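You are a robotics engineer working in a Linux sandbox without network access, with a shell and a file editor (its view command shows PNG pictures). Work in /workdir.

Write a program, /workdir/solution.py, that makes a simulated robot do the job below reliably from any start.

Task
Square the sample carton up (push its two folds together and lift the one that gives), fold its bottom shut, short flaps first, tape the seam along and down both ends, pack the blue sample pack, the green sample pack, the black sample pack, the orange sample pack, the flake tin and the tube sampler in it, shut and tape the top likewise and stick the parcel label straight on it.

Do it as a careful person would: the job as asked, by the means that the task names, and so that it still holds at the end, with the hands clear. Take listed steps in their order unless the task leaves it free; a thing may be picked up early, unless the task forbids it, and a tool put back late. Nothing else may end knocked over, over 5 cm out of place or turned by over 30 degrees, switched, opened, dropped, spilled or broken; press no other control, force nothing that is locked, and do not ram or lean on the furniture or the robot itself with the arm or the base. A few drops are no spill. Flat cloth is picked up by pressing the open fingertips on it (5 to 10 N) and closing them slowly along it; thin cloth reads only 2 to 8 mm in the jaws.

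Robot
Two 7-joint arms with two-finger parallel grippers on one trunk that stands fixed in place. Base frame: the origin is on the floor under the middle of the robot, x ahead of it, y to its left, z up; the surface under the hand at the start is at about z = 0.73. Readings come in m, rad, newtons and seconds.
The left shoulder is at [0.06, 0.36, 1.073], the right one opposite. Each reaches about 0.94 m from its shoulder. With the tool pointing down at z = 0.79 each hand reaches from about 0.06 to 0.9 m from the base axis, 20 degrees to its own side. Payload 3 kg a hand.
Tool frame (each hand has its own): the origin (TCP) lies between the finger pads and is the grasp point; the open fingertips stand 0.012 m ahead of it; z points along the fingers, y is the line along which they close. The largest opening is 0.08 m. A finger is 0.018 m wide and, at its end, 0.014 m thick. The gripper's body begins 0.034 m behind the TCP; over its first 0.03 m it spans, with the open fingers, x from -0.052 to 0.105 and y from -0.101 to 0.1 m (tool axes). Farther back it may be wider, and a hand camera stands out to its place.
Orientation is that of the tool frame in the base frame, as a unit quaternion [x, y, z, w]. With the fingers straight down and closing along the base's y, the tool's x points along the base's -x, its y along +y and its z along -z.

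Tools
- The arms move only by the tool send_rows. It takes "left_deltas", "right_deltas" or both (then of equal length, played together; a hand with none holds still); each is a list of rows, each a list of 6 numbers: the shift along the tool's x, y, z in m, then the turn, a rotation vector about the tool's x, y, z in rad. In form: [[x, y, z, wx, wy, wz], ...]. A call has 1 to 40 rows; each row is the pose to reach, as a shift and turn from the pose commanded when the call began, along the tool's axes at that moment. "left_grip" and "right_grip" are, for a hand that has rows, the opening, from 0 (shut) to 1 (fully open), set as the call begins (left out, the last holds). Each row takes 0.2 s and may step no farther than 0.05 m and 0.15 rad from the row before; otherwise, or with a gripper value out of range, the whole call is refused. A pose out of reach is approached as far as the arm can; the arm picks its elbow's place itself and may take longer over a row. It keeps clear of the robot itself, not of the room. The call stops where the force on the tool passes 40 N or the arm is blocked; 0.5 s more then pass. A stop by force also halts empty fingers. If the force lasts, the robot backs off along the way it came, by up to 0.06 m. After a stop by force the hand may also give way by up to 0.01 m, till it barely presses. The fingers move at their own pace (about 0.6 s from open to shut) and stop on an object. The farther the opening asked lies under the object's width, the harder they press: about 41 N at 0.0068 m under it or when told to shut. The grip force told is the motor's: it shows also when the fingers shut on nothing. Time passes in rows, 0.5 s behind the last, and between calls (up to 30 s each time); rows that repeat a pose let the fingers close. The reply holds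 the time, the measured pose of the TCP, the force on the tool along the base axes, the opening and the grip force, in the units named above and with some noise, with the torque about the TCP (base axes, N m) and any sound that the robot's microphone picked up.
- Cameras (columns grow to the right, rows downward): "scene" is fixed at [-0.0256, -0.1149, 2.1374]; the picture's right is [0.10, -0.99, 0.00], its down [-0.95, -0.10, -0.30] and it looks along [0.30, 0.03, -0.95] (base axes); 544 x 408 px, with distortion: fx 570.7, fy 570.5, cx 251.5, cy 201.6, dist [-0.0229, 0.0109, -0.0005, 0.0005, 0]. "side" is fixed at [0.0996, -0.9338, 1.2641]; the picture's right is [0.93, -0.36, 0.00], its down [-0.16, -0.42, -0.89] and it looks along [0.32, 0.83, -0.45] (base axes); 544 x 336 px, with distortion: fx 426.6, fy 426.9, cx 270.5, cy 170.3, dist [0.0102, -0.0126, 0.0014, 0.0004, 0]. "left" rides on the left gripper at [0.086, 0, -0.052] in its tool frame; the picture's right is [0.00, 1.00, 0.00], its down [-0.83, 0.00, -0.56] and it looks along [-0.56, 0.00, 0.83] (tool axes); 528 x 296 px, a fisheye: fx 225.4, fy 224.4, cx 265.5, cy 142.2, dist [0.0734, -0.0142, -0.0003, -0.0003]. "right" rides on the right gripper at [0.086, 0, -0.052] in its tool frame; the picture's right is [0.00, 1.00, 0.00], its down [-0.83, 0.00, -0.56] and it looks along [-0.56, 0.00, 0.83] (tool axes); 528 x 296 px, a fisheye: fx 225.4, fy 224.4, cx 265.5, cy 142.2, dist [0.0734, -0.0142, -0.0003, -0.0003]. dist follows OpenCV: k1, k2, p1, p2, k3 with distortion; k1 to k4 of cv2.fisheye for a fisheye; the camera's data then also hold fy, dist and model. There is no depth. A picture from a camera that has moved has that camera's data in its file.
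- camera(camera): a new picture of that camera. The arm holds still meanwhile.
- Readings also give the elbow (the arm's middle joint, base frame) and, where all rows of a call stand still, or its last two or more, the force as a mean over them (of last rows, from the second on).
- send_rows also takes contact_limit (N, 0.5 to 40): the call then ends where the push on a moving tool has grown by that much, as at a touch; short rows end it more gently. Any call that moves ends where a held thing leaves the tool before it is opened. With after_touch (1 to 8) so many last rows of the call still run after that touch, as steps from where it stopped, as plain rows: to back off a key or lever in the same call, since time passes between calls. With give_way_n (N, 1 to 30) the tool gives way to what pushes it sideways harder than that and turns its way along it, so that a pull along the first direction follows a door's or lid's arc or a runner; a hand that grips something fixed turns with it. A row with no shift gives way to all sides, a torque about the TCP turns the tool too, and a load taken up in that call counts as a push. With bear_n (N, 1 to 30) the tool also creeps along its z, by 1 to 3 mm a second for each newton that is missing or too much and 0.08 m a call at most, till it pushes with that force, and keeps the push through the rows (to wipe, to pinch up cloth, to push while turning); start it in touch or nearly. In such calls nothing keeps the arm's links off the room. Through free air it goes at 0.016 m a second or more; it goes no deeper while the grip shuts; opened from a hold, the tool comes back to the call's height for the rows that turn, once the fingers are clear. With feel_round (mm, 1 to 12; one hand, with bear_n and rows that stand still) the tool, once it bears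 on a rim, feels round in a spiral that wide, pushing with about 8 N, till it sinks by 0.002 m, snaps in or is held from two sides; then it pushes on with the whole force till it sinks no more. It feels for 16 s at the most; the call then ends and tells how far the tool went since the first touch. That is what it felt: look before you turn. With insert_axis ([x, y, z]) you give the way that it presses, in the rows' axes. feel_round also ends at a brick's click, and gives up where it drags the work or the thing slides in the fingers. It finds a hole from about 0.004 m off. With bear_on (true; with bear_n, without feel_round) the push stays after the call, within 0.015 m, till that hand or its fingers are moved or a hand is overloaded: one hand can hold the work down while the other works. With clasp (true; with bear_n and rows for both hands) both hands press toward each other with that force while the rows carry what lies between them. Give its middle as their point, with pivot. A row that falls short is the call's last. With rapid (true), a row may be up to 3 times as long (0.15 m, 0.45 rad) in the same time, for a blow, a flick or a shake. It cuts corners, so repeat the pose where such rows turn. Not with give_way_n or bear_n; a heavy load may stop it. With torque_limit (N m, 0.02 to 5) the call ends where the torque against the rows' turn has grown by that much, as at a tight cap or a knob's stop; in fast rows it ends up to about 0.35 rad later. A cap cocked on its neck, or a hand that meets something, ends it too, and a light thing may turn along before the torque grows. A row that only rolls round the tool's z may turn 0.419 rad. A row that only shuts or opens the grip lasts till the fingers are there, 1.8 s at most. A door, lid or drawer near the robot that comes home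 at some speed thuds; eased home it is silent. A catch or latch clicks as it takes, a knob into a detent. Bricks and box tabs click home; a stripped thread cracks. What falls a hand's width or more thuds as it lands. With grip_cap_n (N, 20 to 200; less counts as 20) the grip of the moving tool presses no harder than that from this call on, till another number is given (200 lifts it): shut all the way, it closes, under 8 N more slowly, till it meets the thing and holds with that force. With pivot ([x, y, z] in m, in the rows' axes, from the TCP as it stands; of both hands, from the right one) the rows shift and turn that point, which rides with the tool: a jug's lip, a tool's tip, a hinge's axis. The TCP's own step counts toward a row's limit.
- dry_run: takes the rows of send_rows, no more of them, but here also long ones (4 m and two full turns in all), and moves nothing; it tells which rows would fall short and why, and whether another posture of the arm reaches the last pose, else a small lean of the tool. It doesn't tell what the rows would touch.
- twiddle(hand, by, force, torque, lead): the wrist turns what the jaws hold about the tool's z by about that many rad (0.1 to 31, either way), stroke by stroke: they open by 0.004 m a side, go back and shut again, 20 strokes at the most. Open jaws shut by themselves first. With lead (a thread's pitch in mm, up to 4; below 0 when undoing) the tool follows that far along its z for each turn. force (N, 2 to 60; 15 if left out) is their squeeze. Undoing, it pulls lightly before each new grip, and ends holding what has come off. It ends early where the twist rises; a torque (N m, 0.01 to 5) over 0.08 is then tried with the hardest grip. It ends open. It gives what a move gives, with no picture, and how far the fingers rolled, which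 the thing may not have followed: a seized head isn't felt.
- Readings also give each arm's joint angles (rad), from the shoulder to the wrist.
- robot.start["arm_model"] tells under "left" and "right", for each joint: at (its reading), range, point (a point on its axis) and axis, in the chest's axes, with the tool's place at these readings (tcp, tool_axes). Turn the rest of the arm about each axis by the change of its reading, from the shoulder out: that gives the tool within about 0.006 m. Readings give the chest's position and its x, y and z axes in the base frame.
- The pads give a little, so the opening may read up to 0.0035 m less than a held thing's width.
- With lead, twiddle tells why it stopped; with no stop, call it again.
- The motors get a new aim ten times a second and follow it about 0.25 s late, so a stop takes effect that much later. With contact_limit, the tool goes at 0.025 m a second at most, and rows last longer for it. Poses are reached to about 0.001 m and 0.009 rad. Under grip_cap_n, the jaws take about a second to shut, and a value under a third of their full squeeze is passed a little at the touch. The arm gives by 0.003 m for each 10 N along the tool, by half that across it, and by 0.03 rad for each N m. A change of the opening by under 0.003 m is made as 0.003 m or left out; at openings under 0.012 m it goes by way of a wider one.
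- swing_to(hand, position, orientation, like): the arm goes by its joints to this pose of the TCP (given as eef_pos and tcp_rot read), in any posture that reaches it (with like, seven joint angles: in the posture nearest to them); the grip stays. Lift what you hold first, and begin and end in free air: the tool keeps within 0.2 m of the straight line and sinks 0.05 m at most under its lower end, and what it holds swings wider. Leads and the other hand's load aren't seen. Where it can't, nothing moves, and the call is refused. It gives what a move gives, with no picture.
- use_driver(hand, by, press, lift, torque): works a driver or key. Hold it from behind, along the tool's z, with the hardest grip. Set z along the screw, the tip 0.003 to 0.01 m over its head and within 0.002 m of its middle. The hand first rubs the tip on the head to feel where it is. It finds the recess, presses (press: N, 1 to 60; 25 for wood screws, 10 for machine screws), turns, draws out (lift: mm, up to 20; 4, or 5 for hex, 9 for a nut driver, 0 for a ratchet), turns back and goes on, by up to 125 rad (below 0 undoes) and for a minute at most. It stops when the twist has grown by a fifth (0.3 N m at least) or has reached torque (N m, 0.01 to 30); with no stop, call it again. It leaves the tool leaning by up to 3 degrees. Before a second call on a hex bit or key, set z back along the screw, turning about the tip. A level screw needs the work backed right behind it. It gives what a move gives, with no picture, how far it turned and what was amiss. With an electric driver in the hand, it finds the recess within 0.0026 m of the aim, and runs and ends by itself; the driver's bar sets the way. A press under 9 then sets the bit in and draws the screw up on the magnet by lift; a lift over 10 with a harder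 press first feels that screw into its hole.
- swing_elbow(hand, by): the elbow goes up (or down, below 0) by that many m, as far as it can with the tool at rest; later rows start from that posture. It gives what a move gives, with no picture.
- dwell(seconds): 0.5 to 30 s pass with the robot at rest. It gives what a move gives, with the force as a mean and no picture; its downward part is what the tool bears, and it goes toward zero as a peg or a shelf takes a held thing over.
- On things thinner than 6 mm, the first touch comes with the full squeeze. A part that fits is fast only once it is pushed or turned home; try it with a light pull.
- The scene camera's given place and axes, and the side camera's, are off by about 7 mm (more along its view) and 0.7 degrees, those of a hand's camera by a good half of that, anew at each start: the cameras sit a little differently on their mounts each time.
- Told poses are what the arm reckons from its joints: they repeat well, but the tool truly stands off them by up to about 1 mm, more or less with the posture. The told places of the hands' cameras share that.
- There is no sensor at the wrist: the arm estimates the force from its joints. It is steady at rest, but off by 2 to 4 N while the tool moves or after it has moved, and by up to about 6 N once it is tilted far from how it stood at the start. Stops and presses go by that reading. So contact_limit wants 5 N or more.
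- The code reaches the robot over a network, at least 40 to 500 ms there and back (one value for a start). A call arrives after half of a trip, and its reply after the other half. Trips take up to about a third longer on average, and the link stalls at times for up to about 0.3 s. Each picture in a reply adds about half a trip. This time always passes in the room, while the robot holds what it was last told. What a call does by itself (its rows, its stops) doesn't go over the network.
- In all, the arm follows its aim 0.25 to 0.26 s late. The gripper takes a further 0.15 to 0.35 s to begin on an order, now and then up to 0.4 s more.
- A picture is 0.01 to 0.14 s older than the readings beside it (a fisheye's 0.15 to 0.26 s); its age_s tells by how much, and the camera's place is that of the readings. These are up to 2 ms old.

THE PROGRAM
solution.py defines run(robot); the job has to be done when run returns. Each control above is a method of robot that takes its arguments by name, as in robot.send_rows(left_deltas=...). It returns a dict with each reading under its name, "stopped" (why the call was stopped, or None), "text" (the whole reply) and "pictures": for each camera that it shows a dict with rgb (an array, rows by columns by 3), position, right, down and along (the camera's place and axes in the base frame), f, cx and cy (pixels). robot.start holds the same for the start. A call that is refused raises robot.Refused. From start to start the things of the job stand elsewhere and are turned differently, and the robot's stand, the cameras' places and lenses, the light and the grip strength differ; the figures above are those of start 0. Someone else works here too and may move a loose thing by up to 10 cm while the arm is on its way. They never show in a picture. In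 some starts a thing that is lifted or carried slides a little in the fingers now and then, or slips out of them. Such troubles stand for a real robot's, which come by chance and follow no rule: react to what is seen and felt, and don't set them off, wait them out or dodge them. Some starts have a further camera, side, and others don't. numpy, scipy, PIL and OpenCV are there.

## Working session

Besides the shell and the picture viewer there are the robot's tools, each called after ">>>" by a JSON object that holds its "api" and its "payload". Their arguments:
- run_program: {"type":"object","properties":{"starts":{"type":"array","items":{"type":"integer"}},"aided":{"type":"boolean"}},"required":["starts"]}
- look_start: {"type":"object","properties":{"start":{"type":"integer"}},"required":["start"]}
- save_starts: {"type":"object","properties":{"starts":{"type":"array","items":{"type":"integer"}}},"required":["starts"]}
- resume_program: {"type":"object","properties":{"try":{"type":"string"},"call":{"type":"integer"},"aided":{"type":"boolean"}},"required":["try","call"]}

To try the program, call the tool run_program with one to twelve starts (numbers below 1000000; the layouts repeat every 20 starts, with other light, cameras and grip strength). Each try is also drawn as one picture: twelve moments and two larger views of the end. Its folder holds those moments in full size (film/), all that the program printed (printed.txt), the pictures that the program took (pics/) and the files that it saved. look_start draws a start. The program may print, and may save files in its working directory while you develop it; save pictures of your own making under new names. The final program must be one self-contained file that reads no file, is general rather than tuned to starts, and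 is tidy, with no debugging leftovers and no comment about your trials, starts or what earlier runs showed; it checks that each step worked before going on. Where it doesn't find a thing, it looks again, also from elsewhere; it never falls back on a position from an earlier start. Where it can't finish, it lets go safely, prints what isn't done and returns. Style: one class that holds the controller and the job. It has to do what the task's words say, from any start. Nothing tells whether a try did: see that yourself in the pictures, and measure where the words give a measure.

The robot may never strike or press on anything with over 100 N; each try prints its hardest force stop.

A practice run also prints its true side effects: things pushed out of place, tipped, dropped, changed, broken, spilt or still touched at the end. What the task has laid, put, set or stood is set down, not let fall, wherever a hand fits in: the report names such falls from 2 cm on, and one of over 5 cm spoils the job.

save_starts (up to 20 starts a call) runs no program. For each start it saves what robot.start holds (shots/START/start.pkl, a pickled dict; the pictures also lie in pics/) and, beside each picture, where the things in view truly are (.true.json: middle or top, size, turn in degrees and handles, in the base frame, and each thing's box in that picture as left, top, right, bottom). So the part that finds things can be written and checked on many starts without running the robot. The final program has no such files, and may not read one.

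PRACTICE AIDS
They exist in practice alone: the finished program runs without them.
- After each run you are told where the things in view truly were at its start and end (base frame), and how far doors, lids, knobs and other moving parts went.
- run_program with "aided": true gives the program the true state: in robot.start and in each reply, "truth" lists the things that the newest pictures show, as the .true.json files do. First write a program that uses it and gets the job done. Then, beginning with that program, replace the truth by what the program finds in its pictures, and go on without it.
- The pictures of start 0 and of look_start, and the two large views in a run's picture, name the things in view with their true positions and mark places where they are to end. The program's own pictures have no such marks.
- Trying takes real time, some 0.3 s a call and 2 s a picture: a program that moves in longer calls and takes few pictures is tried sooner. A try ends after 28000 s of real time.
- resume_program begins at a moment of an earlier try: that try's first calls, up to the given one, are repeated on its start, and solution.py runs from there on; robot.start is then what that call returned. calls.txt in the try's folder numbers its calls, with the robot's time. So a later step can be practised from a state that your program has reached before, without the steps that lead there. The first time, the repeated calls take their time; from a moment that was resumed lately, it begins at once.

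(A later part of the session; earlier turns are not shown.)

```bash
cd /workdir; cat src/p1_move.py src/p2_see.py
```

```text
class Packer:
    """The controller of the two arms, and the job that they do."""

    def __init__(self, robot):
        self.robot = robot
        self.troubles = (RuntimeError, robot.Refused)
        self.reading = dict(robot.start)
        self.aim = {hand: self.pose(hand) for hand in HANDS}
        chest, axes = np.array(robot.start['chest position']), np.array(robot.start['chest axes'])
        self.arms = {hand: dict(at=np.array(model['at']), range=np.array(model['range']),
                                point=chest + model['point'] @ axes, axis=unit(model['axis'] @ axes),
                                tcp=chest + model['tcp'] @ axes, tool=(model['tool_axes'] @ axes).T)
                     for hand, model in robot.start['arm_model'].items() if hand in HANDS}
        self.mount = {hand: np.zeros(6) for hand in HANDS}
        self.table_hue = {}
        self.things = {'table': level_block(0.6, 0, 0, TABLE - 0.1, (2, 3, 0.1))[None],
                       'stand': level_block(0, 0, 0, TABLE, (0.35, 1, 0.025))[None]}
        self.places, self.goods, self.held = {}, {}, {}
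        self.carton = self.former = self.views = self.wrist_roll = None
        self.seat, self.untaped, self.sounds = SEAT, set(LEGS), ''

    # ------------------------------------------------------------------ readings

    def pose(self, hand):
        return vec(*self.reading[hand + '_eef_pos']), Rotation.from_quat(self.reading[hand + '_tcp_rot']).as_matrix()

    def force(self, hand):
        return vec(*self.reading[hand + '_ft_force'])

    def opening(self, hand):
        return self.reading[hand + '_opening']

    def joints(self, hand):
        return vec(*self.reading[hand + '_joint angles'])

    def call(self, control, **arguments):
        reply = getattr(self.robot, control)(**arguments)
        self.reading.update(reply)
        self.sounds += reply.get('text', '').partition('heard:')[2].partition('\n')[0]
        return reply

    # ------------------------------------------------------------------ planning

    def forward(self, hand, postures):
        """For each posture: the tool's place and axes, and a point on each joint's axis with that axis."""
        arm = self.arms[hand]
        turn, shift, points, lines = np.tile(np.eye(3), (len(postures), 1, 1)), np.zeros((len(postures), 3)), [], []
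        for point, axis, angle in zip(arm['point'], arm['axis'], (postures - arm['at']).T[..., None, None]):
            cross = np.cross(np.eye(3), axis)
            points.append(turn @ point + shift)
            lines.append(turn @ axis)
            turn = turn @ (np.eye(3) + np.sin(angle) * cross + (1 - np.cos(angle)) * (cross @ cross))
            shift = points[-1] - turn @ point
        return turn @ arm['tcp'] + shift, turn @ arm['tool'], np.stack(points, 1), np.stack(lines, 1)

    def solve(self, hand, places, axes, postures, lift):
        """The postures that the given ones pass into at these poses, with the elbows lifted or not, and whether they reach them."""
        low, high = self.arms[hand]['range'].T
        for remaining in range(30 if lift else 9, 0, -1):
            at, turned, points, lines = self.forward(hand, postures)
            miss = np.c_[places - at, 0.15 * np.cross(turned, axes, axis=1).sum(2)]
            if not lift and np.abs(miss).max() < 0.001:
                break
            slopes = np.concatenate([np.cross(lines, at[:, None] - points), 0.3 * lines], 2)
            ease = -0.3 * ((2 * postures - low - high) / (high - low)) ** 7
            ease[:, :3] += np.cross(lines[:, :3], points[:, 3:4] - points[:, :3])[..., 2]
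            ease *= lift and remaining > 3
            for _ in range(2):
                rest = miss[..., None] - slopes.transpose(0, 2, 1) @ ease[..., None]
                change = ease + (slopes @ np.linalg.solve(slopes.transpose(0, 2, 1) @ slopes + 1e-4 * np.eye(6), rest))[..., 0]
                stuck = np.where(change > 0, postures >= high, postures <= low)
                slopes[stuck] = 0
                if not stuck.any():
                    break
            postures = np.clip(postures + change / np.maximum(np.abs(change).max(1, keepdims=True) / 0.4, 1), low, high)
        return postures, (np.linalg.norm(miss, axis=1) < 0.002) & ((turned * axes).sum((1, 2)) > 2.9)

    def freedom(self, hand, postures):
        """How far from awkward the postures are: 0 at worst, 1 is plenty. Other joints make up for one at its end, but not for the elbow."""
        low, high = self.arms[hand]['range'].T
        _, _, upper_roll, elbow, _, wrist, _ = postures.T
        return np.minimum.reduce([np.clip(np.minimum(postures - low, high - postures).min(1) / 0.3, 0.3, 1), (high[3] - elbow) / 0.3,
                                  (elbow - 0.65) / 0.3, (wrist + 0.1) / 0.5, (2.2 - np.abs(upper_roll)) / 0.8])

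    def balls(self, hand, postures):
        """Middles of the balls that fill the hand and the arm; the last is the elbow."""
        at, turned, points, lines = self.forward(hand, postures)
        forearm = lines[:, 4] * np.sign(((points[:, 4] - points[:, 3]) * lines[:, 4]).sum(1, keepdims=True))
        links = [points[:, 5] - forearm * back - lines[:, 5] * inward * OUTWARD[hand][1] for back, inward, _ in ARM_BALLS]
        links += [points[:, 2] * 0.6 + points[:, 1] * 0.4, points[:, 3]]
        return np.concatenate([at[:, None] + HAND_BALLS[:, :3] @ turned.transpose(0, 2, 1), np.stack(links, 1)], 1)

    def radii(self, hand, laden=False):
        return LADEN if hand == 'right' and (laden or self.held.get(hand) == 'gun') else BARE

    def clearance(self, points):
        """How far each point is from the nearest of the things that stand around."""
        blocks = np.concatenate(list(self.things.values()))
        beyond = np.abs(np.einsum('bij,...bj->...bi', blocks[:, 1:4], points[..., None, :] - blocks[:, 0])) - blocks[:, 4]
        return np.linalg.norm(np.maximum(beyond, 0), axis=-1).min(-1)

    def rate(self, hand, ways, seeds, laden):
        """For each pose of each way of a hand, begun from the best of the seeds: the room left, the posture and the balls."""
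        postures, rooms, tracks = [np.tile(seeds, (len(ways), 1))], [], []
        for poses in zip(*ways):
            places, axes = (np.repeat(part, len(seeds), 0) for part in zip(*poses))
            posture, reached = self.solve(hand, places, axes, postures[-1], seeds is SEEDS and not tracks)
            postures.append(posture)
            tracks.append(self.balls(hand, posture))
            gap = (self.clearance(tracks[-1]) - self.radii(hand, laden)).min(1)
            rooms.append(np.minimum.reduce([np.where(reached, self.freedom(hand, posture), -2), gap / 0.03 + 0.3,
                                            (tracks[-1][:, -1, 2] - 1.05) / 0.1]))
        effort = np.abs(postures[1] - self.joints(hand)).sum(1)
        best = (np.min(rooms, 0) - 0.01 * effort).reshape(len(ways), -1).argmax(1) + np.arange(len(ways)) * len(seeds)
        return [np.array(each)[:, best] for each in (rooms, postures[1:], tracks)]

    def rate_plans(self, plans, starts=None, alone=False, laden=False):
        """The room that each pose of each plan leaves to joints' ends, things and the other arm, and the postures.

        A plan is a way for one hand or both. It begins near the postures given by starts(hand), or else in the best ones.
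        """
        rooms, postures = [], {}
        tracks = {hand: self.balls(hand, self.joints(hand)[None])[None] for hand in HANDS}
        for hand in plans[0]:
            seeds = starts(hand)[None] if starts else SEEDS
            room, postures[hand], tracks[hand] = self.rate(hand, [plan[hand] for plan in plans], seeds, laden)
            rooms.append(room)
        if not alone or len(postures) == 2:
            reach = self.radii('right', laden) + BARE[:, None]
            rooms.append([(np.linalg.norm(left[:, :, None] - right[:, None], axis=3) - reach).min((1, 2)) / 0.03 + 0.3
                          for left, right in zip(*np.broadcast_arrays(tracks['left'], tracks['right']))])
        return np.min(rooms, 0), postures

    def least_rooms(self, plans, **options):
        """The least room that each plan leaves. An idle hand is taken to go aside, unless it holds something."""
        room = np.zeros(len(plans))
        for hands in {frozenset(plan) for plan in plans}:
            alike = [index for index, plan in enumerate(plans) if set(plan) == hands]
            room[alike] = self.rate_plans([plans[index] for index in alike], alone=hands >= set(self.held), **options)[0].min(0)
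        return room

    def rank(self, build, variants, enough=0.8, least=-0.5, **options):
        """The few variants whose plans leave most room; of those that leave enough, the first ones."""
        variants = list(variants)
        room = np.full(len(variants), -2.0)
        for first in range(0, len(variants), 32):
            if room.max() < enough:
                room[first:first + 32] = self.least_rooms([build(*variant) for variant in variants[first:first + 32]], **options)
        if room.max(initial=-2) < least:
            raise RuntimeError('it is out of reach')
        order = np.argsort(0.1 * np.linspace(0, 1, len(room)) - np.minimum(room, enough))[:4]
        self.note('rank', variants[order[0]], room[order])
        return [variants[index] for index in order if room[index] >= min(0.4, room[order[0]])]

    # ------------------------------------------------------------------ moving

    def move(self, plan, grip=None, step=0.045, turn=0.14, rest=0, **options):
        """Take one hand or both through their poses. Tells whether a touch ended it."""
        rows = filled({hand: [self.aim[hand], *way, *way[-1:] * rest] for hand, way in plan.items()}, step, turn)
        grips = grip if isinstance(grip, dict) else dict.fromkeys(plan, grip)
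        options.update({hand + '_grip': float(width / 0.08) for hand, width in grips.items() if width is not None})
        for first in range(0, len(rows[next(iter(plan))]), 40):
            for hand, way in portion(rows, first, first + 40).items():
                place, axes = self.aim[hand]
                options[hand + '_deltas'] = [np.r_[(p - place) @ axes, rotvec(axes.T @ a)].tolist() for p, a in way]
            reply = self.call('send_rows', **options)
            stopped, short, missed = reply['stopped'] or '', 'out of reach' in reply['text'], 0
            for hand, way in portion(rows, first, first + 40).items():
                self.aim[hand] = self.pose(hand) if short or stopped or 'bear_n' in options else way[-1]
                missed = max(missed, np.linalg.norm(self.aim[hand][0] - way[-1][0]))
            if 'contact_limit' in options and 'the force on the tool' in stopped:
                return True
            self.held = {hand: thing for hand, thing in self.held.items() if f'({hand} hand): the held thing left' not in reply['text']}
            if stopped or short and missed > 0.01:
                raise RuntimeError(stopped or 'a pose was out of reach')
        return False

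    def shift(self, hand, by, **options):
        return self.move({hand: [shifted(self.aim[hand], by)]}, **options)

    def squeeze(self, hand, width):
        self.move({hand: [self.aim[hand]]}, grip=width, rest=5)
        return self.opening(hand)

    def release(self, hand, width):
        self.held.pop(hand, None)
        self.squeeze(hand, width)

    def bear(self, hand, force, within=0.022):
        """Press down with this force, on what must lie so near, and go on doing so."""
        start, axes = self.aim[hand]
        self.move({hand: [(start, axes)]}, rest=11, bear_n=force, bear_on=True, insert_axis=(-axes[2]).tolist())
        if np.linalg.norm(self.aim[hand][0] - start) > within:
            raise RuntimeError('the carton was not under the hand')

    def carry(self, plan, **options):
        """Go through a plan with the carton in the hands. After a trouble, take it back to where the plan began."""
        try:
            self.move(portion(plan, 1), **options)
        except self.troubles:
            place, axes = self.aim['right' if 'right' in plan else 'left']
            apart = [np.linalg.norm(p - place) + 0.1 * np.linalg.norm(a - axes) for p, a in plan.get('right') or plan['left']]
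            self.move({hand: way[max(np.argmin(apart) - 1, 0)::-1] for hand, way in plan.items()}, **options)
            raise

    def swing(self, plan):
        """One hand after the other goes by its joints into the best posture for a plan, over its start if it can, and then there."""
        for hand, best in self.rate_plans([plan], alone=True)[1].items():
            place, axes = plan[hand][0]
            ends = [vec(*place[:2], max(place[2], CLEAR - sunk)) + aside
                    for sunk in (-0.06, 0, 0.07, 0.14) for aside in (OUTWARD[hand] * 0.1, *BOWS / 2)]
            ways = [{hand: [(point, axes) for point in np.linspace(place, end, 7)]} for end in ends]
            rooms, postures = self.rate_plans(ways, lambda _: best[0, 0])
            self.rise(hand)
            for pick in np.argsort(0.005 * np.arange(len(ends)) - np.minimum(rooms[1:].min(0), 0.3) - np.minimum(rooms[-1], 0.5))[:6]:
                with suppress(self.robot.Refused):
                    self.call('swing_to', hand=hand, position=ends[pick].tolist(), like=postures[hand][-1, pick].tolist(),
                              orientation=Rotation.from_matrix(axes).as_quat().tolist())
                    break
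            else:
                raise RuntimeError('the arm found no way')
            self.aim[hand] = self.pose(hand)
            self.move({hand: plan[hand][:1]})

    def lift_elbows(self, hands):
        """Elbows drift aside as the arms move; the plans count on their being up."""
        for hand in hands:
            now, (place, axes) = self.joints(hand)[None], self.pose(hand)
            best = self.solve(hand, place[None], axes[None], now, True)[0]
            if abs(best - now)[0, 2] > 0.25:
                self.note('elbow', now, best)
                self.call('swing_elbow', hand=hand, by=0.004 + float(np.ptp(self.balls(hand, np.r_[now, best])[:, -1, 2])))
                self.note('elbow', self.joints(hand))

    def glide(self, plan, grip=None, spare=0.1):
        """Go to where a plan begins, straight or in a bow, if the way there and the plan leave nearly the room that they can."""
        self.lift_elbows(plan)
        straight = filled({hand: [self.aim[hand], way[0]] for hand, way in plan.items()}, 0.04, 0.13)
        count = max(map(len, straight.values()))
        bends = np.sin(np.linspace(0, np.pi, count + 1))
        routes = [{hand: [shifted(pose, bow * bend) for pose, bend in zip([self.aim[hand], *way], bends)]
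                   for hand, way in straight.items()} for bow in BOWS]
        rooms = self.rate_plans([joined(route, filled(plan, 0.2, 0.5)) for route in routes], self.joints)[0]
        there = rooms[1:count + 1].min(0)
        good = ((there >= np.clip(rooms[[0, count]].min(0), -0.5, 0.4) - spare)
                & (rooms[count:].min(0) >= min(0.4, self.rate_plans([plan], alone=True)[0].min()) - spare))
        if good.any():
            self.move(portion(routes[np.where(good, np.minimum(there, 0.4) - 0.01 * np.arange(len(BOWS)), -9).argmax()], 1), grip)
            self.lift_elbows(plan)
            self.aim.update({hand: self.pose(hand) for hand in plan})
        return good.any()

    def rise(self, hand):
        height = CLEAR - self.aim[hand][0][2]
        way = raised(hand, self.aim[hand], *np.linspace(0, height, 4))
        if height > 0.02 and not self.glide({hand: way[-1:]}):
            self.move({hand: way})

    def park(self, hand):
        home = {hand: [(vec(0.42, 0, 1.1) + OUTWARD[hand] * 0.5, frame(-Z, -X))]}
        if np.linalg.norm(self.aim[hand][0] - home[hand][0][0]) > 0.02:
            self.rise(hand)
            if not self.glide(home):
                self.swing(home)

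    def approach(self, plan, grip=None, others=()):
        """Bring the hands through free air to where a plan begins, or one of the others if that spares a swing. Gives that plan."""
        for hand in set(HANDS) - {*plan, *self.held}:
            self.park(hand)
        for spare, choice in product((0.1, 0.35) if set(plan) & set(self.held) else (0.1,), (plan, *others)):
            if set(choice) == set(plan) and self.glide(choice, grip, spare):
                return choice
        for hand in list(plan)[1:]:
            self.park(hand)
        self.swing(plan)
        self.move(portion(plan, 0, 1), grip)
        return plan

    def begin(self, build, variants, grip=None, **options):
        """Bring the hands to the start of one of the best variants of a plan. Gives that plan."""
        best, *others = (build(*variant) for variant in self.rank(build, variants, **options))
        return self.approach(best, grip, others)

    # ------------------------------------------------------------------ seeing

    def read_picture(self, name, picture):
        """A picture with its colours told from the table top's, and a mask of what is free to see."""
        rgb = cv2.GaussianBlur(picture['rgb'].astype(np.float32), (0, 0), 0.6)
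        log = np.log(rgb + 8)
        hue = np.dstack([log[..., 0] - log[..., 1], log[..., 2] - log[..., 1]])
        rows, columns = np.indices(hue.shape[:2])
        free = np.ones(hue.shape[:2], bool)
        if name in HANDS:
            aside, below = np.abs(columns - picture['cx']), rows - picture['cy']
            fingers = (below > 0.26 * picture['f']) & (aside > (self.opening(name) - 0.01) * 4.8 * picture['f'])
            if self.reading[name + '_grip_force'] > 1.5 and self.opening(name) > 0.04:
                fingers |= (below > -0.2 * picture['f']) & (aside < 0.42 * picture['f'])
            free = ~fingers & (np.hypot(aside, below) < 1.12 * picture['f'])
        green = free & (np.abs(hue - (-0.16, -0.11)) < (0.11, 0.13)).all(2) & (rgb[..., 1] > 45)
        if green.mean() > 0.06 or name not in self.table_hue:
            self.table_hue[name] = np.median(hue[green], 0) if green.any() else vec(-0.16, -0.11)
        level = np.median(rgb[..., 1][green]) if green.any() else 110
        return dict(picture, name=name, free=free, hue=(hue - self.table_hue[name]).astype(np.float32),
                    light=log[..., 1] - np.float32(np.log(level + 8)))

    def camera_pose(self, view, mount=None):
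        """A camera's place and axes, put right by what is known of how it sits on its mount."""
        mount = self.mount.get(view['name'], np.zeros(6)) if mount is None else mount
        axes = np.column_stack([view['right'], view['down'], view['along']])
        return view['position'] + axes @ mount[:3], axes @ Rotation.from_rotvec(mount[3:]).as_matrix()

    def project(self, view, points, mount=None):
        eye, axes = self.camera_pose(view, mount)
        x, y, z = np.moveaxis((points - eye) @ axes, -1, 0)
        k = view['dist']
        if view.get('model') == 'fisheye':
            radius = np.hypot(x, y) + 1e-12
            angle = np.minimum(np.arctan2(radius, z), 1.5)
            scale = angle * np.polyval([*k[3::-1], 1], angle ** 2) / radius
        else:
            z = np.maximum(z, 0.01)
            scale = np.polyval([k[1], k[0], 1], (x * x + y * y) / z ** 2) / z
        return np.stack([view['cx'] + view['f'] * x * scale, view['cy'] + view['fy'] * y * scale], -1)

    @staticmethod
    def sample(image, pixels):
        flat = pixels.reshape(-1, pixels.shape[-2], 2).astype(np.float32)
        values = cv2.remap(image.astype(np.float32), flat, None, cv2.INTER_LINEAR)
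        return values.reshape(pixels.shape[:-1] + image.shape[2:])

    def values_at(self, views, measure, points):
        """A measure of the pictures at points in the room, and whether any picture shows them."""
        total = seen = 0
        for view in views:
            pixels = self.project(view, points)
            free = self.sample(view['free'], pixels) > 0.99
            total, seen = total + free * self.sample(measure(view), pixels), seen + free
        return total / np.maximum(seen, 1), seen > 0

    @staticmethod
    def hued(view, hue, spread):
        return np.exp(-((view['hue'] - np.float32(hue)) ** 2).sum(2) / (2 * spread ** 2))

    def brown(self, view):
        """1 on card, wood and all that is redder, 0 on the table top."""
        return np.clip(view['hue'] @ vec(*CARD_HUE) / (vec(*CARD_HUE) ** 2).sum(), 0, 1.2)

    def search(self, views, measure, height, size, around, reach, yaws, step=0.003, rim=0.012, taken=()):
        """The place and turn at which a level rectangle holds most of a measure, and its rim least, away from places taken."""
        span = np.arange(0, reach + np.hypot(*size[:2]) / 2 + rim, step)
        span = np.r_[-span[:0:-1], span]
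        grid = np.stack(np.broadcast_arrays(around[0] + span, around[1] + span[:, None], height), -1)
        values, seen = self.values_at(views, measure, grid)
        layers = np.dstack([values * seen, seen]).astype(np.float32)
        inner = tuple(2 * int(s / step / 2) + 1 for s in size[:2])
        outer = tuple(n + 2 * int(round(rim / step)) for n in inner)
        middle, best = len(span) // 2, (-np.inf, None)
        for yaw in yaws:
            turned = cv2.warpAffine(layers, cv2.getRotationMatrix2D((middle, middle), yaw, 1), layers.shape[:2])
            inside = cv2.boxFilter(turned, -1, inner, normalize=False)
            border = cv2.boxFilter(turned, -1, outer, normalize=False) - inside
            score = inside[..., 0] / np.prod(inner) - border[..., 0] / np.maximum(border[..., 1], 1)
            score[np.hypot(span, span[:, None]) > reach] = -np.inf
            places = around[:2] + heading(yaw)[:2] * span[:, None] + heading(yaw + 90)[:2] * span[:, None, None]
            for place in taken:
                score[np.linalg.norm(places - place[:2], axis=2) < 0.04] = -np.inf
            if score.max() > best[0]:
                best = (score.max(), vec(*places.reshape(-1, 2)[score.argmax()], yaw))
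        return best

    def outline_points(self, view, blocks, mount, spacing):
        """Points on the blocks' outline in a view: block, place in it, pixel, and the way out there."""
        owners, places, runs = [], [], []
        for owner, halves in enumerate(blocks[:, 4]):
            for axis in np.flatnonzero(halves > spacing / 2):
                count = int(2 * halves[axis] / spacing)
                edge = [(t, a, b) for t in (2 * np.arange(count) + 1) / count - 1 for a in (-1, 1) for b in (-1, 1)]
                places.append(np.roll(edge, axis, 1))
                owners += [owner] * len(edge)
                runs += [blocks[owner, 1 + axis]] * len(edge)
        owners, places, runs = np.array(owners), np.vstack(places), np.array(runs)
        points = self.block_points(blocks, owners, places)
        eye = self.camera_pose(view, mount)[0]
        aside = np.cross(unit(points - eye), runs)
        slanted = np.linalg.norm(aside, axis=1) > 0.3
        aside = unit(aside + 1e-9)
        one, other = (meets(eye, points + aside * gap - eye, blocks) for gap in (0.0002, -0.0002))
        aside *= np.where(one, -1, 1)[:, None]
        keep = slanted & (one != other) & ~meets(eye, points + aside * 0.007 - eye, blocks)
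        pixels, ahead, beside = (self.project(view, (points + shift)[keep], mount)
                                 for shift in (0, runs * 0.001, aside * 0.001))
        out = unit(ahead - pixels + 1e-12) @ [[0, 1], [-1, 0]]
        out *= np.sign(((beside - pixels) * out).sum(1, keepdims=True))
        return owners[keep], places[keep], pixels, out

    @staticmethod
    def block_points(blocks, owners, places):
        return blocks[owners, 0] + np.einsum('ni,nij->nj', places * blocks[owners, 4], blocks[owners, 1:4])

    def edge_offsets(self, view, image, pixels, out, reach):
        """How far out from each pixel the image steps down, how high the step is, and if it can be seen."""
        offsets = np.arange(-reach - 2, reach + 2.01, 0.5)
        lines = pixels[:, None] + offsets[:, None] * out[:, None]
        sideways = (out @ [[0, 1], [-1, 0]])[:, None]
        profile, bright = (np.mean([self.sample(layer, lines + sideways * s) for s in (-1.2, 0, 1.2)], 0)
                           for layer in (image, np.exp(view['light'])))
        free = self.sample(view['free'], lines).min(1) > 0.99
        steps, sharp = (sum(line[:, 4 - k:-4 - k] - line[:, 4 + k:len(offsets) - 4 + k] for k in (1, 2, 3, 4)) / 4
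                        for line in (profile, profile * bright))
        offsets = offsets[4:-4]
        peak = (steps * np.exp(-(offsets / reach) ** 2 / 2)).argmax(1)
        near = np.abs(offsets - offsets[peak, None]) < 1.6
        # Hue alone puts an edge too far toward its darker side; weighted by brightness it does not.
        weights = near * (np.maximum(sharp - 0.6 * (sharp * near).max(1, keepdims=True), 0) + 1e-6)
        return weights @ offsets / weights.sum(1), (steps * near).max(1), free

    def fit(self, views, measure, shape, start, spread, reaches=(8, 5, 3, 2), spacing=0.008, calibrate=False):
        """Fit the outline of shape(*values) to the edges of a measure of the pictures.

        Gives the values, and the share of the outline in view that lies on such an edge.
        With calibrate, the cameras' seats on their mounts are fitted too.
        """
        names = sorted({view['name'] for view in views})
        count = len(start)
        prior = np.concatenate([start] + [np.zeros(6) if calibrate else self.mount[name] for name in names])
        spread = np.r_[spread, [0.003, 0.003, 0.007, 0.006, 0.006, 0.006] * len(names) * calibrate]
        values, images, share = prior.copy(), [measure(view) for view in views], 0

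        def mount(view, trial):
            return trial[count:].reshape(-1, 6)[names.index(view['name'])]

        for reach in reaches:
            blocks, found, shown = shape(*values[:count]), [], 0
            for view, image in zip(views, images):
                owners, places, pixels, out = self.outline_points(view, blocks, mount(view, values), spacing)
                if len(owners):
                    offsets, heights, free = self.edge_offsets(view, image, pixels, out, reach)
                    good = free & (heights > 0.2)
                    shown += free.sum()
                    found.append((view, owners[good], places[good], (pixels + offsets[:, None] * out)[good], out[good]))
            if sum(len(entry[1]) for entry in found) < 6:
                return values[:count], 0

            def misses(trial):
                blocks = shape(*trial[:count])
                return np.concatenate([((self.project(view, self.block_points(blocks, owners, places), mount(view, trial))
                                         - edge) * out).sum(1) for view, owners, places, edge, out in found])

            miss = misses(values)
            nudges = np.eye(len(spread), len(values)) * spread[:, None] * 0.01
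            slopes = np.column_stack([misses(values + nudge) - miss for nudge in nudges]) * 100
            away, change = (values - prior)[:len(spread)] / spread, np.zeros(len(spread))
            for width in np.geomspace(reach, max(reach / 5, 0.5), 6):
                weighted = slopes.T / (1 + ((miss + slopes @ change) / width) ** 2) ** 2
                change = -np.linalg.solve(weighted @ slopes + np.eye(len(spread)), weighted @ miss + away)
            values[:len(spread)] += change * spread
            share = (np.abs(miss + slopes @ change) < 1.2).sum() / max(shown, 1)
        if calibrate:
            self.mount.update(zip(names, values[count:].reshape(-1, 6)))
        return values[:count], share
```

```bash
cd /workdir; cat src/p3_find.py src/p4_job.py
```

```text
    def seek(self, views, measure, shape, start, reach, turns, step=0.01):
        """Shift and turn shape(x, y, yaw, ...) to where a measure is highest within its outline and lowest without."""
        span = np.arange(-reach, reach + 1e-6, step)
        shifts = np.array([(x, y, 0) for x in span for y in span if np.hypot(x, y) <= reach + 1e-6])
        scores = np.zeros((len(turns), len(shifts)))
        for view, (row, turn) in product(views, enumerate(turns)):
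            blocks = shape(*start[:2], start[2] + turn, *start[3:])
            owners, places, _, out = self.outline_points(view, blocks, None, 0.025)
            if len(owners):
                pixels = self.project(view, self.block_points(blocks, owners, places) + shifts[:, None])
                for gap in (-6, -2.5, 2.5, 6):
                    free = self.sample(view['free'], pixels + out * gap) * self.sample(view['free'], pixels - out * gap)
                    scores[row] -= np.sign(gap) * (free * self.sample(measure(view), pixels + out * gap)).mean(1)
        row, column = np.unravel_index(scores.argmax(), scores.shape)
        return start + np.r_[shifts[column, :2], turns[row], np.zeros(len(start) - 3)]

    # ------------------------------------------------------------------ finding things

    @staticmethod
    def painted(view, *paints):
        """1 where the nearest of the known colours is one of these."""
        if 'paints' not in view:
            apart = (np.dstack([view['hue'], view['light']])[:, :, None] - np.float32([*PAINTS.values()])) * (1, 1, 0.25)
            nearness = np.exp(-(apart ** 2).sum(3) / 0.03) + 1e-30
            view['paints'] = dict(zip(PAINTS, np.moveaxis(nearness / nearness.sum(2, keepdims=True), 2, 0)))
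        return sum(view['paints'][paint] for paint in set(paints))

    def foreign(self, view):
        """1 on whatever has neither the table top's colour nor that of wood and card."""
        return 1 - np.maximum(self.hued(view, CARD_HUE, 0.13), self.hued(view, (0, 0), 0.07))

    def red(self, view):
        return np.clip((view['hue'][..., 0] - 0.45) / 0.3, 0, 1) * np.clip((view['hue'][..., 1] + 0.35) / 0.2, 0, 1)

    def white(self, view):
        return np.clip(view['light'] / 0.4, 0, 1.2) * self.hued(view, WHITE_HUE, 0.2)

    def picture(self, hand):
        return self.read_picture(hand, self.call('camera', camera=hand)['pictures'][hand])

    def look(self, targets, azimuths, tilt, distance):
        """Views of a target for each hand that has one, from the first side that is well within reach (mirrored for the right hand)."""
        def build(azimuth):
            return {hand: [viewpoint(target, azimuth * OUTWARD[hand][1], tilt, distance)] for hand, target in targets.items()}

        self.begin(build, zip(azimuths), 0.08)
        return [self.picture(hand) for hand in targets]

    def find_flat_carton(self, views, around, reach):
        """Middle of the lower long wall and the turn toward the fold that gives, or None."""
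        size = (LENGTH + WIDTH + CARD, WALL + 2 * FLAP)
        score, (x, y, yaw) = self.search(views, self.brown, TABLE + 0.008, size, around, reach, range(0, 180, 3), 0.005, 0.015)
        if score < 0.45:
            return None
        # The slit between the upper flaps lies nearer to the fold that stays.
        slits = np.array([[[vec(x, y, TABLE + 0.008) + spin(Z, yaw + turn) @ (along, across, 0)
                            for across in np.r_[-0.12:-0.06:0.005, 0.06:0.12:0.005]]
                           for along in np.arange(-0.05, -0.02, 0.001)] for turn in (0, 180)])
        light = self.values_at(views, lambda view: view['light'], slits)[0].mean(2)
        yaw += 180 * (light.min(1) - np.median(light, 1)).argmin()
        return vec(*(vec(x, y, 0) - heading(yaw) * WIDTH / 2)[:2], wrap(yaw), 2)

    def find_board(self, views, around):
        def covered(view):
            return 1 - self.hued(view, (0, 0), 0.1)

        guess = self.search(views, covered, TABLE + BOARD[2], BOARD, around, 0.15, range(0, 180, 3), 0.005, 0.015)[1]
        return self.fit(views, covered, flat_blocks(TABLE, BOARD), guess, (0.005, 0.005, 3), (5, 3, 2))[0]

    def find_goods(self, views, item, around, reach, foot=None):
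        """Place and turn of one of the goods and the height that it lies at, or None. Down in the carton, it is harder to make out."""
        name, size, paint, least, _ = item
        sure = 0.7 if foot else 1

        def looks(view):
            return self.painted(view, paint, 'white') + self.painted(view, paint) * 0.15 / least * (paint != 'white')

        taken = [place for other, place in self.goods.items() if other != name and place is not None]
        score, guess = self.search(views, looks, (foot or TABLE + BOARD[2]) + size[2], size, around, reach, range(0, 180, 5),
                                   rim=0.009, taken=taken)
        on_board = meets(vec(*guess[:2], 1), -Z[None], flat_blocks(TABLE, BOARD)(*self.places['board']))[0]
        foot = foot or TABLE + BOARD[2] * on_board
        place, share = self.fit(views, self.foreign, flat_blocks(foot, size), guess, (0.005, 0.005, 4), (4, 3, 2), 0.005)
        top = vec(*place[:2], foot + size[2]) + np.array(list(product(*np.outer(size[:2], np.linspace(-0.45, 0.45, 12)), [0]))) @ spin(Z, -place[2])
        marked = self.values_at(views, lambda view: self.painted(view, paint), top)[0].mean()
        self.note(name, place, score, share, marked)
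        return np.r_[place, foot] if score > 0.58 * sure and share > 0.45 * sure and marked > least * sure else None

    def find_gun(self, views, around, reach):
        """Place of the red disc on the tape gun's roll and the gun's turn, or None."""
        score, guess = self.search(views, self.red, GUN_LEVEL + 0.023, (0.055, 0.055), around, reach, (0,), rim=0.02)
        guess = self.seek(views, self.red, gun_blocks, guess, 0.005, range(-180, 180, 6), 0.005)
        place, share = self.fit(views, self.red, gun_blocks, guess, (0.01, 0.01, 5), (6, 4, 3, 2), 0.006)
        self.note('gun', place, score, share)
        return place if score > 0.4 and share > 0.4 else None

    def find_label(self, views, around, reach, height=FEEDER, yaw=0):
        """Place of the label's middle and its turn, or None."""
        score, guess = self.search(views, self.white, TABLE + height, LABEL, around, reach, yaw + np.arange(-45, 46, 3))
        place, share = self.fit(views, self.white, flat_blocks(TABLE + height, (*LABEL, 0.0004)), guess,
                                (0.005, 0.005, 4), (4, 3, 2), 0.005)
        self.note('label', place, score, share)
        return place if score > 0.4 and share > 0.4 else None

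    def find_leaflet(self, views, around):
        guess = self.seek(views, self.white, leaflet_blocks, vec(*around[:2], 0), 0.15, range(-20, 21, 4), 0.0125)
        return self.fit(views, self.white, leaflet_blocks, guess, (0.02, 0.02, 5), (6, 4, 3), 0.015)[0]

    def note(self, *items):
        pass

    # ------------------------------------------------------------------ surveying

    def survey(self):
        """Find the flat carton, fit the hand cameras' seats on its outline, and find what stands around it."""
        for ahead in (0.47, 0.38, 0.58):
            self.approach({hand: [(vec(ahead, 0, 1.23) + OUTWARD[hand] * 0.22, lean(X, 15, -X))] for hand in HANDS}, 0.08)
            above = [self.picture(hand) for hand in HANDS]
            guess = self.find_flat_carton(above, vec(ahead + 0.08, -0.05), 0.3)
            if guess is None:
                continue
            middle = vec(*guess[:2], TABLE) + heading(guess[2]) * WIDTH / 2
            views = self.look({hand: middle + OUTWARD[hand] * 0.27 for hand in HANDS}, (180, 150, 120, 90), 0, 0.3)
            views += self.look(dict.fromkeys(HANDS, middle), (98, 125), 0, 0.42)
            carton, share = self.fit(views, self.brown, carton_shape, guess, (0.02, 0.02, 5, 0.01), (9, 6, 4, 3, 2, 2), calibrate=True)
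            self.note('flat', carton, share, self.mount)
            self.places = {'board': self.find_board(above[:1] + views[:1], middle + Y * 0.3),
                           'gun': self.find_gun(views[1::2], middle - Y * 0.25, 0.2),
                           'label': self.find_label(above[1:] + views[1:2], middle - Y * 0.42, 0.2)}
            if share > 0.6 and all(place is not None for place in self.places.values()):
                self.places['leaflet'] = self.find_leaflet(above, vec(self.places['board'][0] + 0.225, middle[1] + 0.05))
                self.note(self.places)
                self.carton = self.former = carton
                return self.mark_things()

    def mark_things(self):
        """Put blocks round the things that the arms have to keep clear of."""
        gun, label = self.places['gun'], self.places['label']
        self.things.update(
            board=flat_blocks(TABLE, (*BOARD[:2], 0.04))(*self.places['board']),
            gun=np.array([level_block(*gun[:2], gun[2] + turn, TABLE, (0.102, 0.06, 0.055)) for turn in (0, 60, 120)]
                         + [level_block(*(gun - spin(Z, gun[2]) @ (0.04, 0.026, 0))[:2], gun[2], TABLE, (0.3, 0.04, 0.045))]),
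            feeder=flat_blocks(TABLE, (0.14, 0.12, FEEDER))(*(label + heading(label[2]) * 0.02)),
            leaflet=leaflet_blocks(*self.places['leaflet'], 0.15))

    def rate_places(self, stages, places, bar=-3, laden=False):
        """The room that the stages leave at each place. Places that come under the bar are not followed up."""
        plans, room, kept = [stages(place) for place in places], np.ones(len(places)), np.arange(len(places))
        while kept.size and (options := [next(plans[index], None) for index in kept])[0]:
            room[kept] = np.minimum(room[kept], self.least_rooms(sum(options, []), laden=laden).reshape(len(kept), -1).max(1))
            kept = kept[room[kept] > bar]
        return room

    def choose_place(self, rate, near, margin, best=None, most=-1):
        """The nearest place with a margin that is rated as having room enough, else the roomiest, if it beats the best so far."""
        board, gun = self.places['board'], self.places['gun']
        grid = np.array([*product(board[0] + np.arange(-0.075, 0.08, 0.025), np.arange(board[1] - 0.21, gun[1] + 0.14, -0.025), range(-10, 95, 10))])
        grid = grid[np.argsort(np.linalg.norm(wrap(grid - near, 180) * (1, 1, 0.002), axis=1))]
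        places = grid[[margin(place) > 0 and self.clearance(placed(FOOTPRINT, place)).min() > 0.02 for place in grid]]
        for first in range(0, len(places), 24):
            if most < 0.6:
                room = np.minimum(rate(places[first:first + 24], most), 0.6)
                if room.max() > most:
                    best, most = places[first + room.argmax()], room.max() + 0.02
        self.note('places', len(places), best, most)
        if best is None:
            raise RuntimeError('there is no room for the carton')
        return best

    def off_gun(self, place):
        """How far the carton at a place stays from where the hand comes down on the gun."""
        return placed(FOOTPRINT, place)[:, 1].min() - self.places['gun'][1] - (0.09 if 'gun left' in self.places else 0.115)

    def off_goods(self, place):
        """How far its spread flaps stay from where the hand comes down on the goods."""
        return self.places['board'][1] - 0.165 - placed(WINGS, place)[:, 1].max()

    # ------------------------------------------------------------------ watching the carton

    def carton_axes(self):
        """The middle of the standing carton's rim, and the directions along and across its seam."""
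        return axes_at(self.carton, self.carton[RIM])

    def expect(self, part, value):
        """The next moves are to change the carton so; the next look tells whether they did."""
        self.former, self.carton = self.carton, self.carton.copy()
        self.carton[part] = value

    def fit_carton(self, views, guess, turns=range(-24, 25, 6), loose=1):
        """Fit the carton where it is expected and, if it is loose and not there, wherever it may have been moved."""
        folds = (3, 10, 10, 10, 10, 1e-6) if len(guess) > RIM else (8 if guess[CORNER] > 5 else 0.01,)
        fit = partial(self.fit, views, self.brown, carton_shape, spread=np.r_[vec(0.01, 0.01, 4) * loose, folds], reaches=(10, 6, 4, 3, 2))
        fits = [fit(guess)]
        if fits[0][1] < 0.6 and loose == 1:
            fits.append(fit(self.seek(views, self.brown, carton_shape, guess, 0.13, turns)))
        self.note('carton', *[part for pair in fits for part in pair])
        return max(fits, key=itemgetter(1))

    def see_carton(self):
        """Look at the carton with the empty hands, and from other sides if it is not made out."""
        hands = [hand for hand in HANDS if hand not in self.held]
        for attempt in range(3):
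            middle = carton_shape(*self.carton)[:, 0].mean(0)
            self.views = self.look(dict.fromkeys(hands, middle), (120, 90, 150, 60)[attempt:], 0, 0.38 + 0.03 * attempt)
            values, share = self.fit_carton(self.views, self.carton, range(-90, 90, 6))
            rivals = [self.former] * (self.former is not self.carton)
            if share < 0.7 and len(self.carton) < RIM:
                rivals += [np.r_[self.carton[:3], corner] for corner in range(10, 100, 20)]
            for guess in rivals:
                other, rival = self.fit_carton(self.views, guess)
                values, share = (other, rival) if rival > share + 0.05 else (values, share)
            if share > 0.45:
                self.carton = self.former = values
                return
        raise RuntimeError('the carton was not found')

    def confirm_carton(self, hands):
        """Just before the hands come down: a look from where they are, in case the carton has been moved."""
        self.views = [self.picture(hand) for hand in hands]
        values, share = self.fit_carton(self.views, self.carton, loose=0.03)
        if share < 0.7:
            other, rival = self.fit_carton(self.views, self.carton)
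            if rival > max(0.5, share + 0.15):
                values, share = other, rival
            if np.linalg.norm(values[:2] - self.carton[:2]) > 0.012:
                self.expect(slice(3), values[:3])
                raise RuntimeError('the carton has been moved')
        return values if share > 0.6 else self.carton

    # ------------------------------------------------------------------ setting the carton up

    def make_room(self):
        """Slide the lying carton, if need be, till the hands fit in at both folds. Tells which hand pushes, and its tilt."""
        def gap(lying, points):
            return self.clearance(placed(points, lying)).min()

        def best(places, enough, least):
            return self.rank(lambda *variant: {hand: way[:1] + way[2:-3:4] + way[-3:] for hand, way in squaring_plan(*variant).items()},
                             product(places, HANDS[::-1], (12, -12)), enough, least)[0]

        for least in (0.2, 0.2, 0, -0.3):
            if gap(self.carton, FINGER_ROOM[:9 if self.carton[CORNER] > 20 else None]) > 0.001:
                with suppress(RuntimeError):
                    return best([self.carton], 0.25, least)[1:]
            places = [slid(np.r_[self.carton[:3], 2], *slide) for slide in SLIDES]
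            self.drag(best([place for place in places if gap(place, FLAT_ROOM) > 0.003], 0.5, -0.5)[0])
        raise RuntimeError('there is no room at the folds')

    def drag(self, goal):
        """Press the carton flat with both hands and slide it to the goal."""
        plan = self.begin(partial(drag_plan, self.carton, goal), zip(range(0, 360, 90)), 0.048)
        self.confirm_carton(HANDS)
        self.expect(slice(3), goal[:3])
        self.move(portion(plan, 1, 2), step=0.02)
        for hand in HANDS:
            self.bear(hand, 8)
        self.move({hand: [shifted(pose, self.aim[hand][0] - way[1][0]) for pose in way[2:-1]] for hand, way in plan.items()},
                  step=0.006, turn=0.04, rest=1)
        self.move(portion(plan, -1), step=0.015)
        self.see_carton()

    def square_up(self):
        """Push the folds together, lift the one that gives, and bend the creases on till the carton stays square."""
        pusher, tilt = self.make_room()
        stop, along, plan = OTHER[pusher], heading(self.carton[2]), squaring_plan(self.carton, pusher, tilt)
        self.approach(plan, {pusher: 0, stop: 0.064})
        self.confirm_carton(HANDS)
        self.move(portion(plan, 1, 2), rest=1)
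        if self.move(portion(plan, 2, 3), step=0.006, contact_limit=7):
            raise RuntimeError('something lies beside a fold')
        self.expect(CORNER, 40)
        self.move(portion(plan, 3, 4), step=0.004, rest=1)
        self.move(portion(plan, 4, -2), step=0.008)
        self.bear(pusher, 24)
        top = plan[stop][-2]
        self.move({stop: [shifted(self.aim[stop], Z * 0.02 - along * 0.008), shifted(top, Z * 0.03 - along * 0.19), shifted(top, Z * 0.03)]})
        self.move({stop: [shifted(top, Z * 0.003)]}, 0 if round(along[0]) else None, 0.006)
        self.bear(stop, 14)
        self.move({pusher: [shifted(self.aim[pusher], Z * 0.01 + along * 0.01), plan[pusher][-1]]})
        self.carton[:2] = (top[0] + along * 0.017)[:2]
        self.overbend(stop)

    def overbend(self, hand):
        """With the fingertips on the upper wall, bend the carton on as far as it goes, and let it spring back."""
        def way(angles, lifts):
            return {hand: [shifted(start, upright @ (heading(angle) - heading(99)) * WIDTH + Z * lift) for angle, lift in zip(angles, lifts)]}

        start, upright = self.aim[hand], np.column_stack([heading(self.carton[2]), Z, 0 * Z])
        self.expect(CORNER, 90)
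        self.move(way((106, 113, 121, 129, 138), (0.0015, 0.003, 0.003, 0.003, 0.003)), step=0.008)
        self.call('dwell', seconds=10)
        self.move(way((128, 120, 110, 100, 100), (0.004, 0.005, 0.007, 0.01, 0.06)), step=0.01)
        self.see_carton()

    def stand_up(self):
        """Stand the squared carton on its top flaps, where its bottom flaps are within reach."""
        best = self.rank(lambda *pinch: portion(stand_up_plan(self.carton, self.carton, *pinch), 0, 5), PINCHES, 0.6)
        pinches = [(*pinch, flip) for pinch in best for flip in (180, 0)]
        goal = self.choose_place(partial(self.rate_places, partial(bottom_stages, self.carton, pinches)), vec(*self.carton[:2], 20), self.off_gun)
        (hand, way), = self.begin(partial(stand_up_plan, self.carton, goal), pinches, 0.032).items()
        self.confirm_carton([hand])
        self.move({hand: way[1:2]})
        self.move({hand: way[2:3]}, step=0.015, rest=1)
        if self.squeeze(hand, 0) < 0.001:
            raise RuntimeError('the flap was not caught')
        self.carton = vec(*goal, 90, 0, 0, 0, 0, HIGH_RIM)
        self.carry({hand: way[2:-1]}, step=0.025, turn=0.1)
        self.move({hand: way[-1:]}, step=0.008, rest=1)
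        self.squeeze(hand, 0.032)
        self.shift(hand, -self.aim[hand][1][:, 2] * 0.05)
        self.see_carton()

    # ------------------------------------------------------------------ folding

    def work(self, works, seconds=0.5, angle=None, goal=None, slow=0.008):
        """Both hands do one of the works astride the carton and stay so long. The flaps should then rest at the angle.

        With a goal, the hands slide the carton there before they leave.
        """
        flaps, apart, points, leave = works[0]
        places = [self.carton[:3].copy()] if goal is None else slide_places(self.carton, goal)
        plan = self.begin(partial(work_plan, self.carton[RIM], places), product(works, (0, 180)), 0 if apart else 0.048)
        self.confirm_carton(HANDS)
        self.expect(flaps, angle or self.carton[flaps])
        for first, last, step in ((1, 2, 0.02), (2, 6, 0.008), (6, 8, slow), (8, None, 0.008)):
            self.move(portion(portion(plan, 0, len(points)), first, last), step=step)
        self.call('dwell', seconds=seconds)
        self.carton[:3] = places[-1]
        self.move(portion(plan, len(points), -len(leave)), step=0.008, turn=0.05, rest=1)
        self.move(portion(plan, -len(leave)), step=0.025)
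        self.see_carton()

    def slide_for(self, stages, holds, margin=lambda place: 1, laden=False):
        """Slide the standing carton by one of the holds to where the stages are within reach, unless it is about as well off here."""
        def slide(place):
            yield work_plans(self.carton[RIM], slide_places(here, place), *holds)

        def rate(places, bar):
            room = self.rate_places(stages, places, bar, laden)
            room[room > bar] = np.minimum(room[room > bar], self.rate_places(slide, places[room > bar]) + 0.2)
            return room

        for _ in range(2):
            here = vec(*self.carton[:2], wrap(self.carton[2] - 40, 180) + 40)
            room = self.rate_places(stages, [here], laden=laden)[0] + 0.15 if margin(here) > -0.015 else -1
            goal = self.choose_place(rate, here, margin, here, room)
            if goal is here:
                return
            self.work(holds, goal=goal)

    def bend_flaps(self, work, seconds, angle, slow=0.008):
        """Do a work on the flaps while the long ones are spread."""
        self.slide_for(partial(work_stages, self.carton[RIM], [work]), OPEN_HOLDS)
        self.work([work], seconds, angle, slow=slow)

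    def spread_long_flaps(self):
        self.work([SPREAD_LONG], 1, -58)

    def spread_short_flaps(self):
        self.bend_flaps(SPREAD_SHORT, 1, -58)

    def fold_short_flaps(self):
        """Bend the short flaps of the empty carton in so far that they stay down."""
        self.bend_flaps(FOLD_SHORT, 10, 80)

    def fold_long_flaps(self):
        """Where the long flaps meet the edges of the short ones, these slip down only if they are given time."""
        self.bend_flaps(FOLD_LONG, 10, 45, 0.00035)

    def fold_top(self):
        """Fold the short flaps in, and hold them down on the goods while the long ones go over them."""
        if self.carton[SHORT].max() > 0:
            self.spread_long_flaps()
        self.slide_for(top_stages, OPEN_HOLDS)
        rim, along, across = self.carton_axes()
        end, side, holder = self.rank(partial(folding_plan, rim, along, across), FOLDS)[0]
        self.approach(folding_plan(rim, along, across, end, side, holder), 0.048)
        self.confirm_carton(HANDS)
        plan = short_flap_plan(rim, along, end, holder)
        self.move(portion(plan, 1, 2), step=0.02)
        self.move(portion(plan, 2), step=0.008)
        self.carton[SHORT] = 55
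        self.call('dwell', seconds=8)
        self.expect(LONG, 45)
        for hand, way, grip, step, force in long_flap_stages(rim, along, across, end, side, holder):
            self.move({hand: way}, grip, step)
            if force:
                self.bear(hand, force)
        self.call('dwell', seconds=10)
        self.move(astride(rim, across * side * OUTWARD[holder][1], FOLD_LONG[3]), step=0.02)
        self.see_carton()
```

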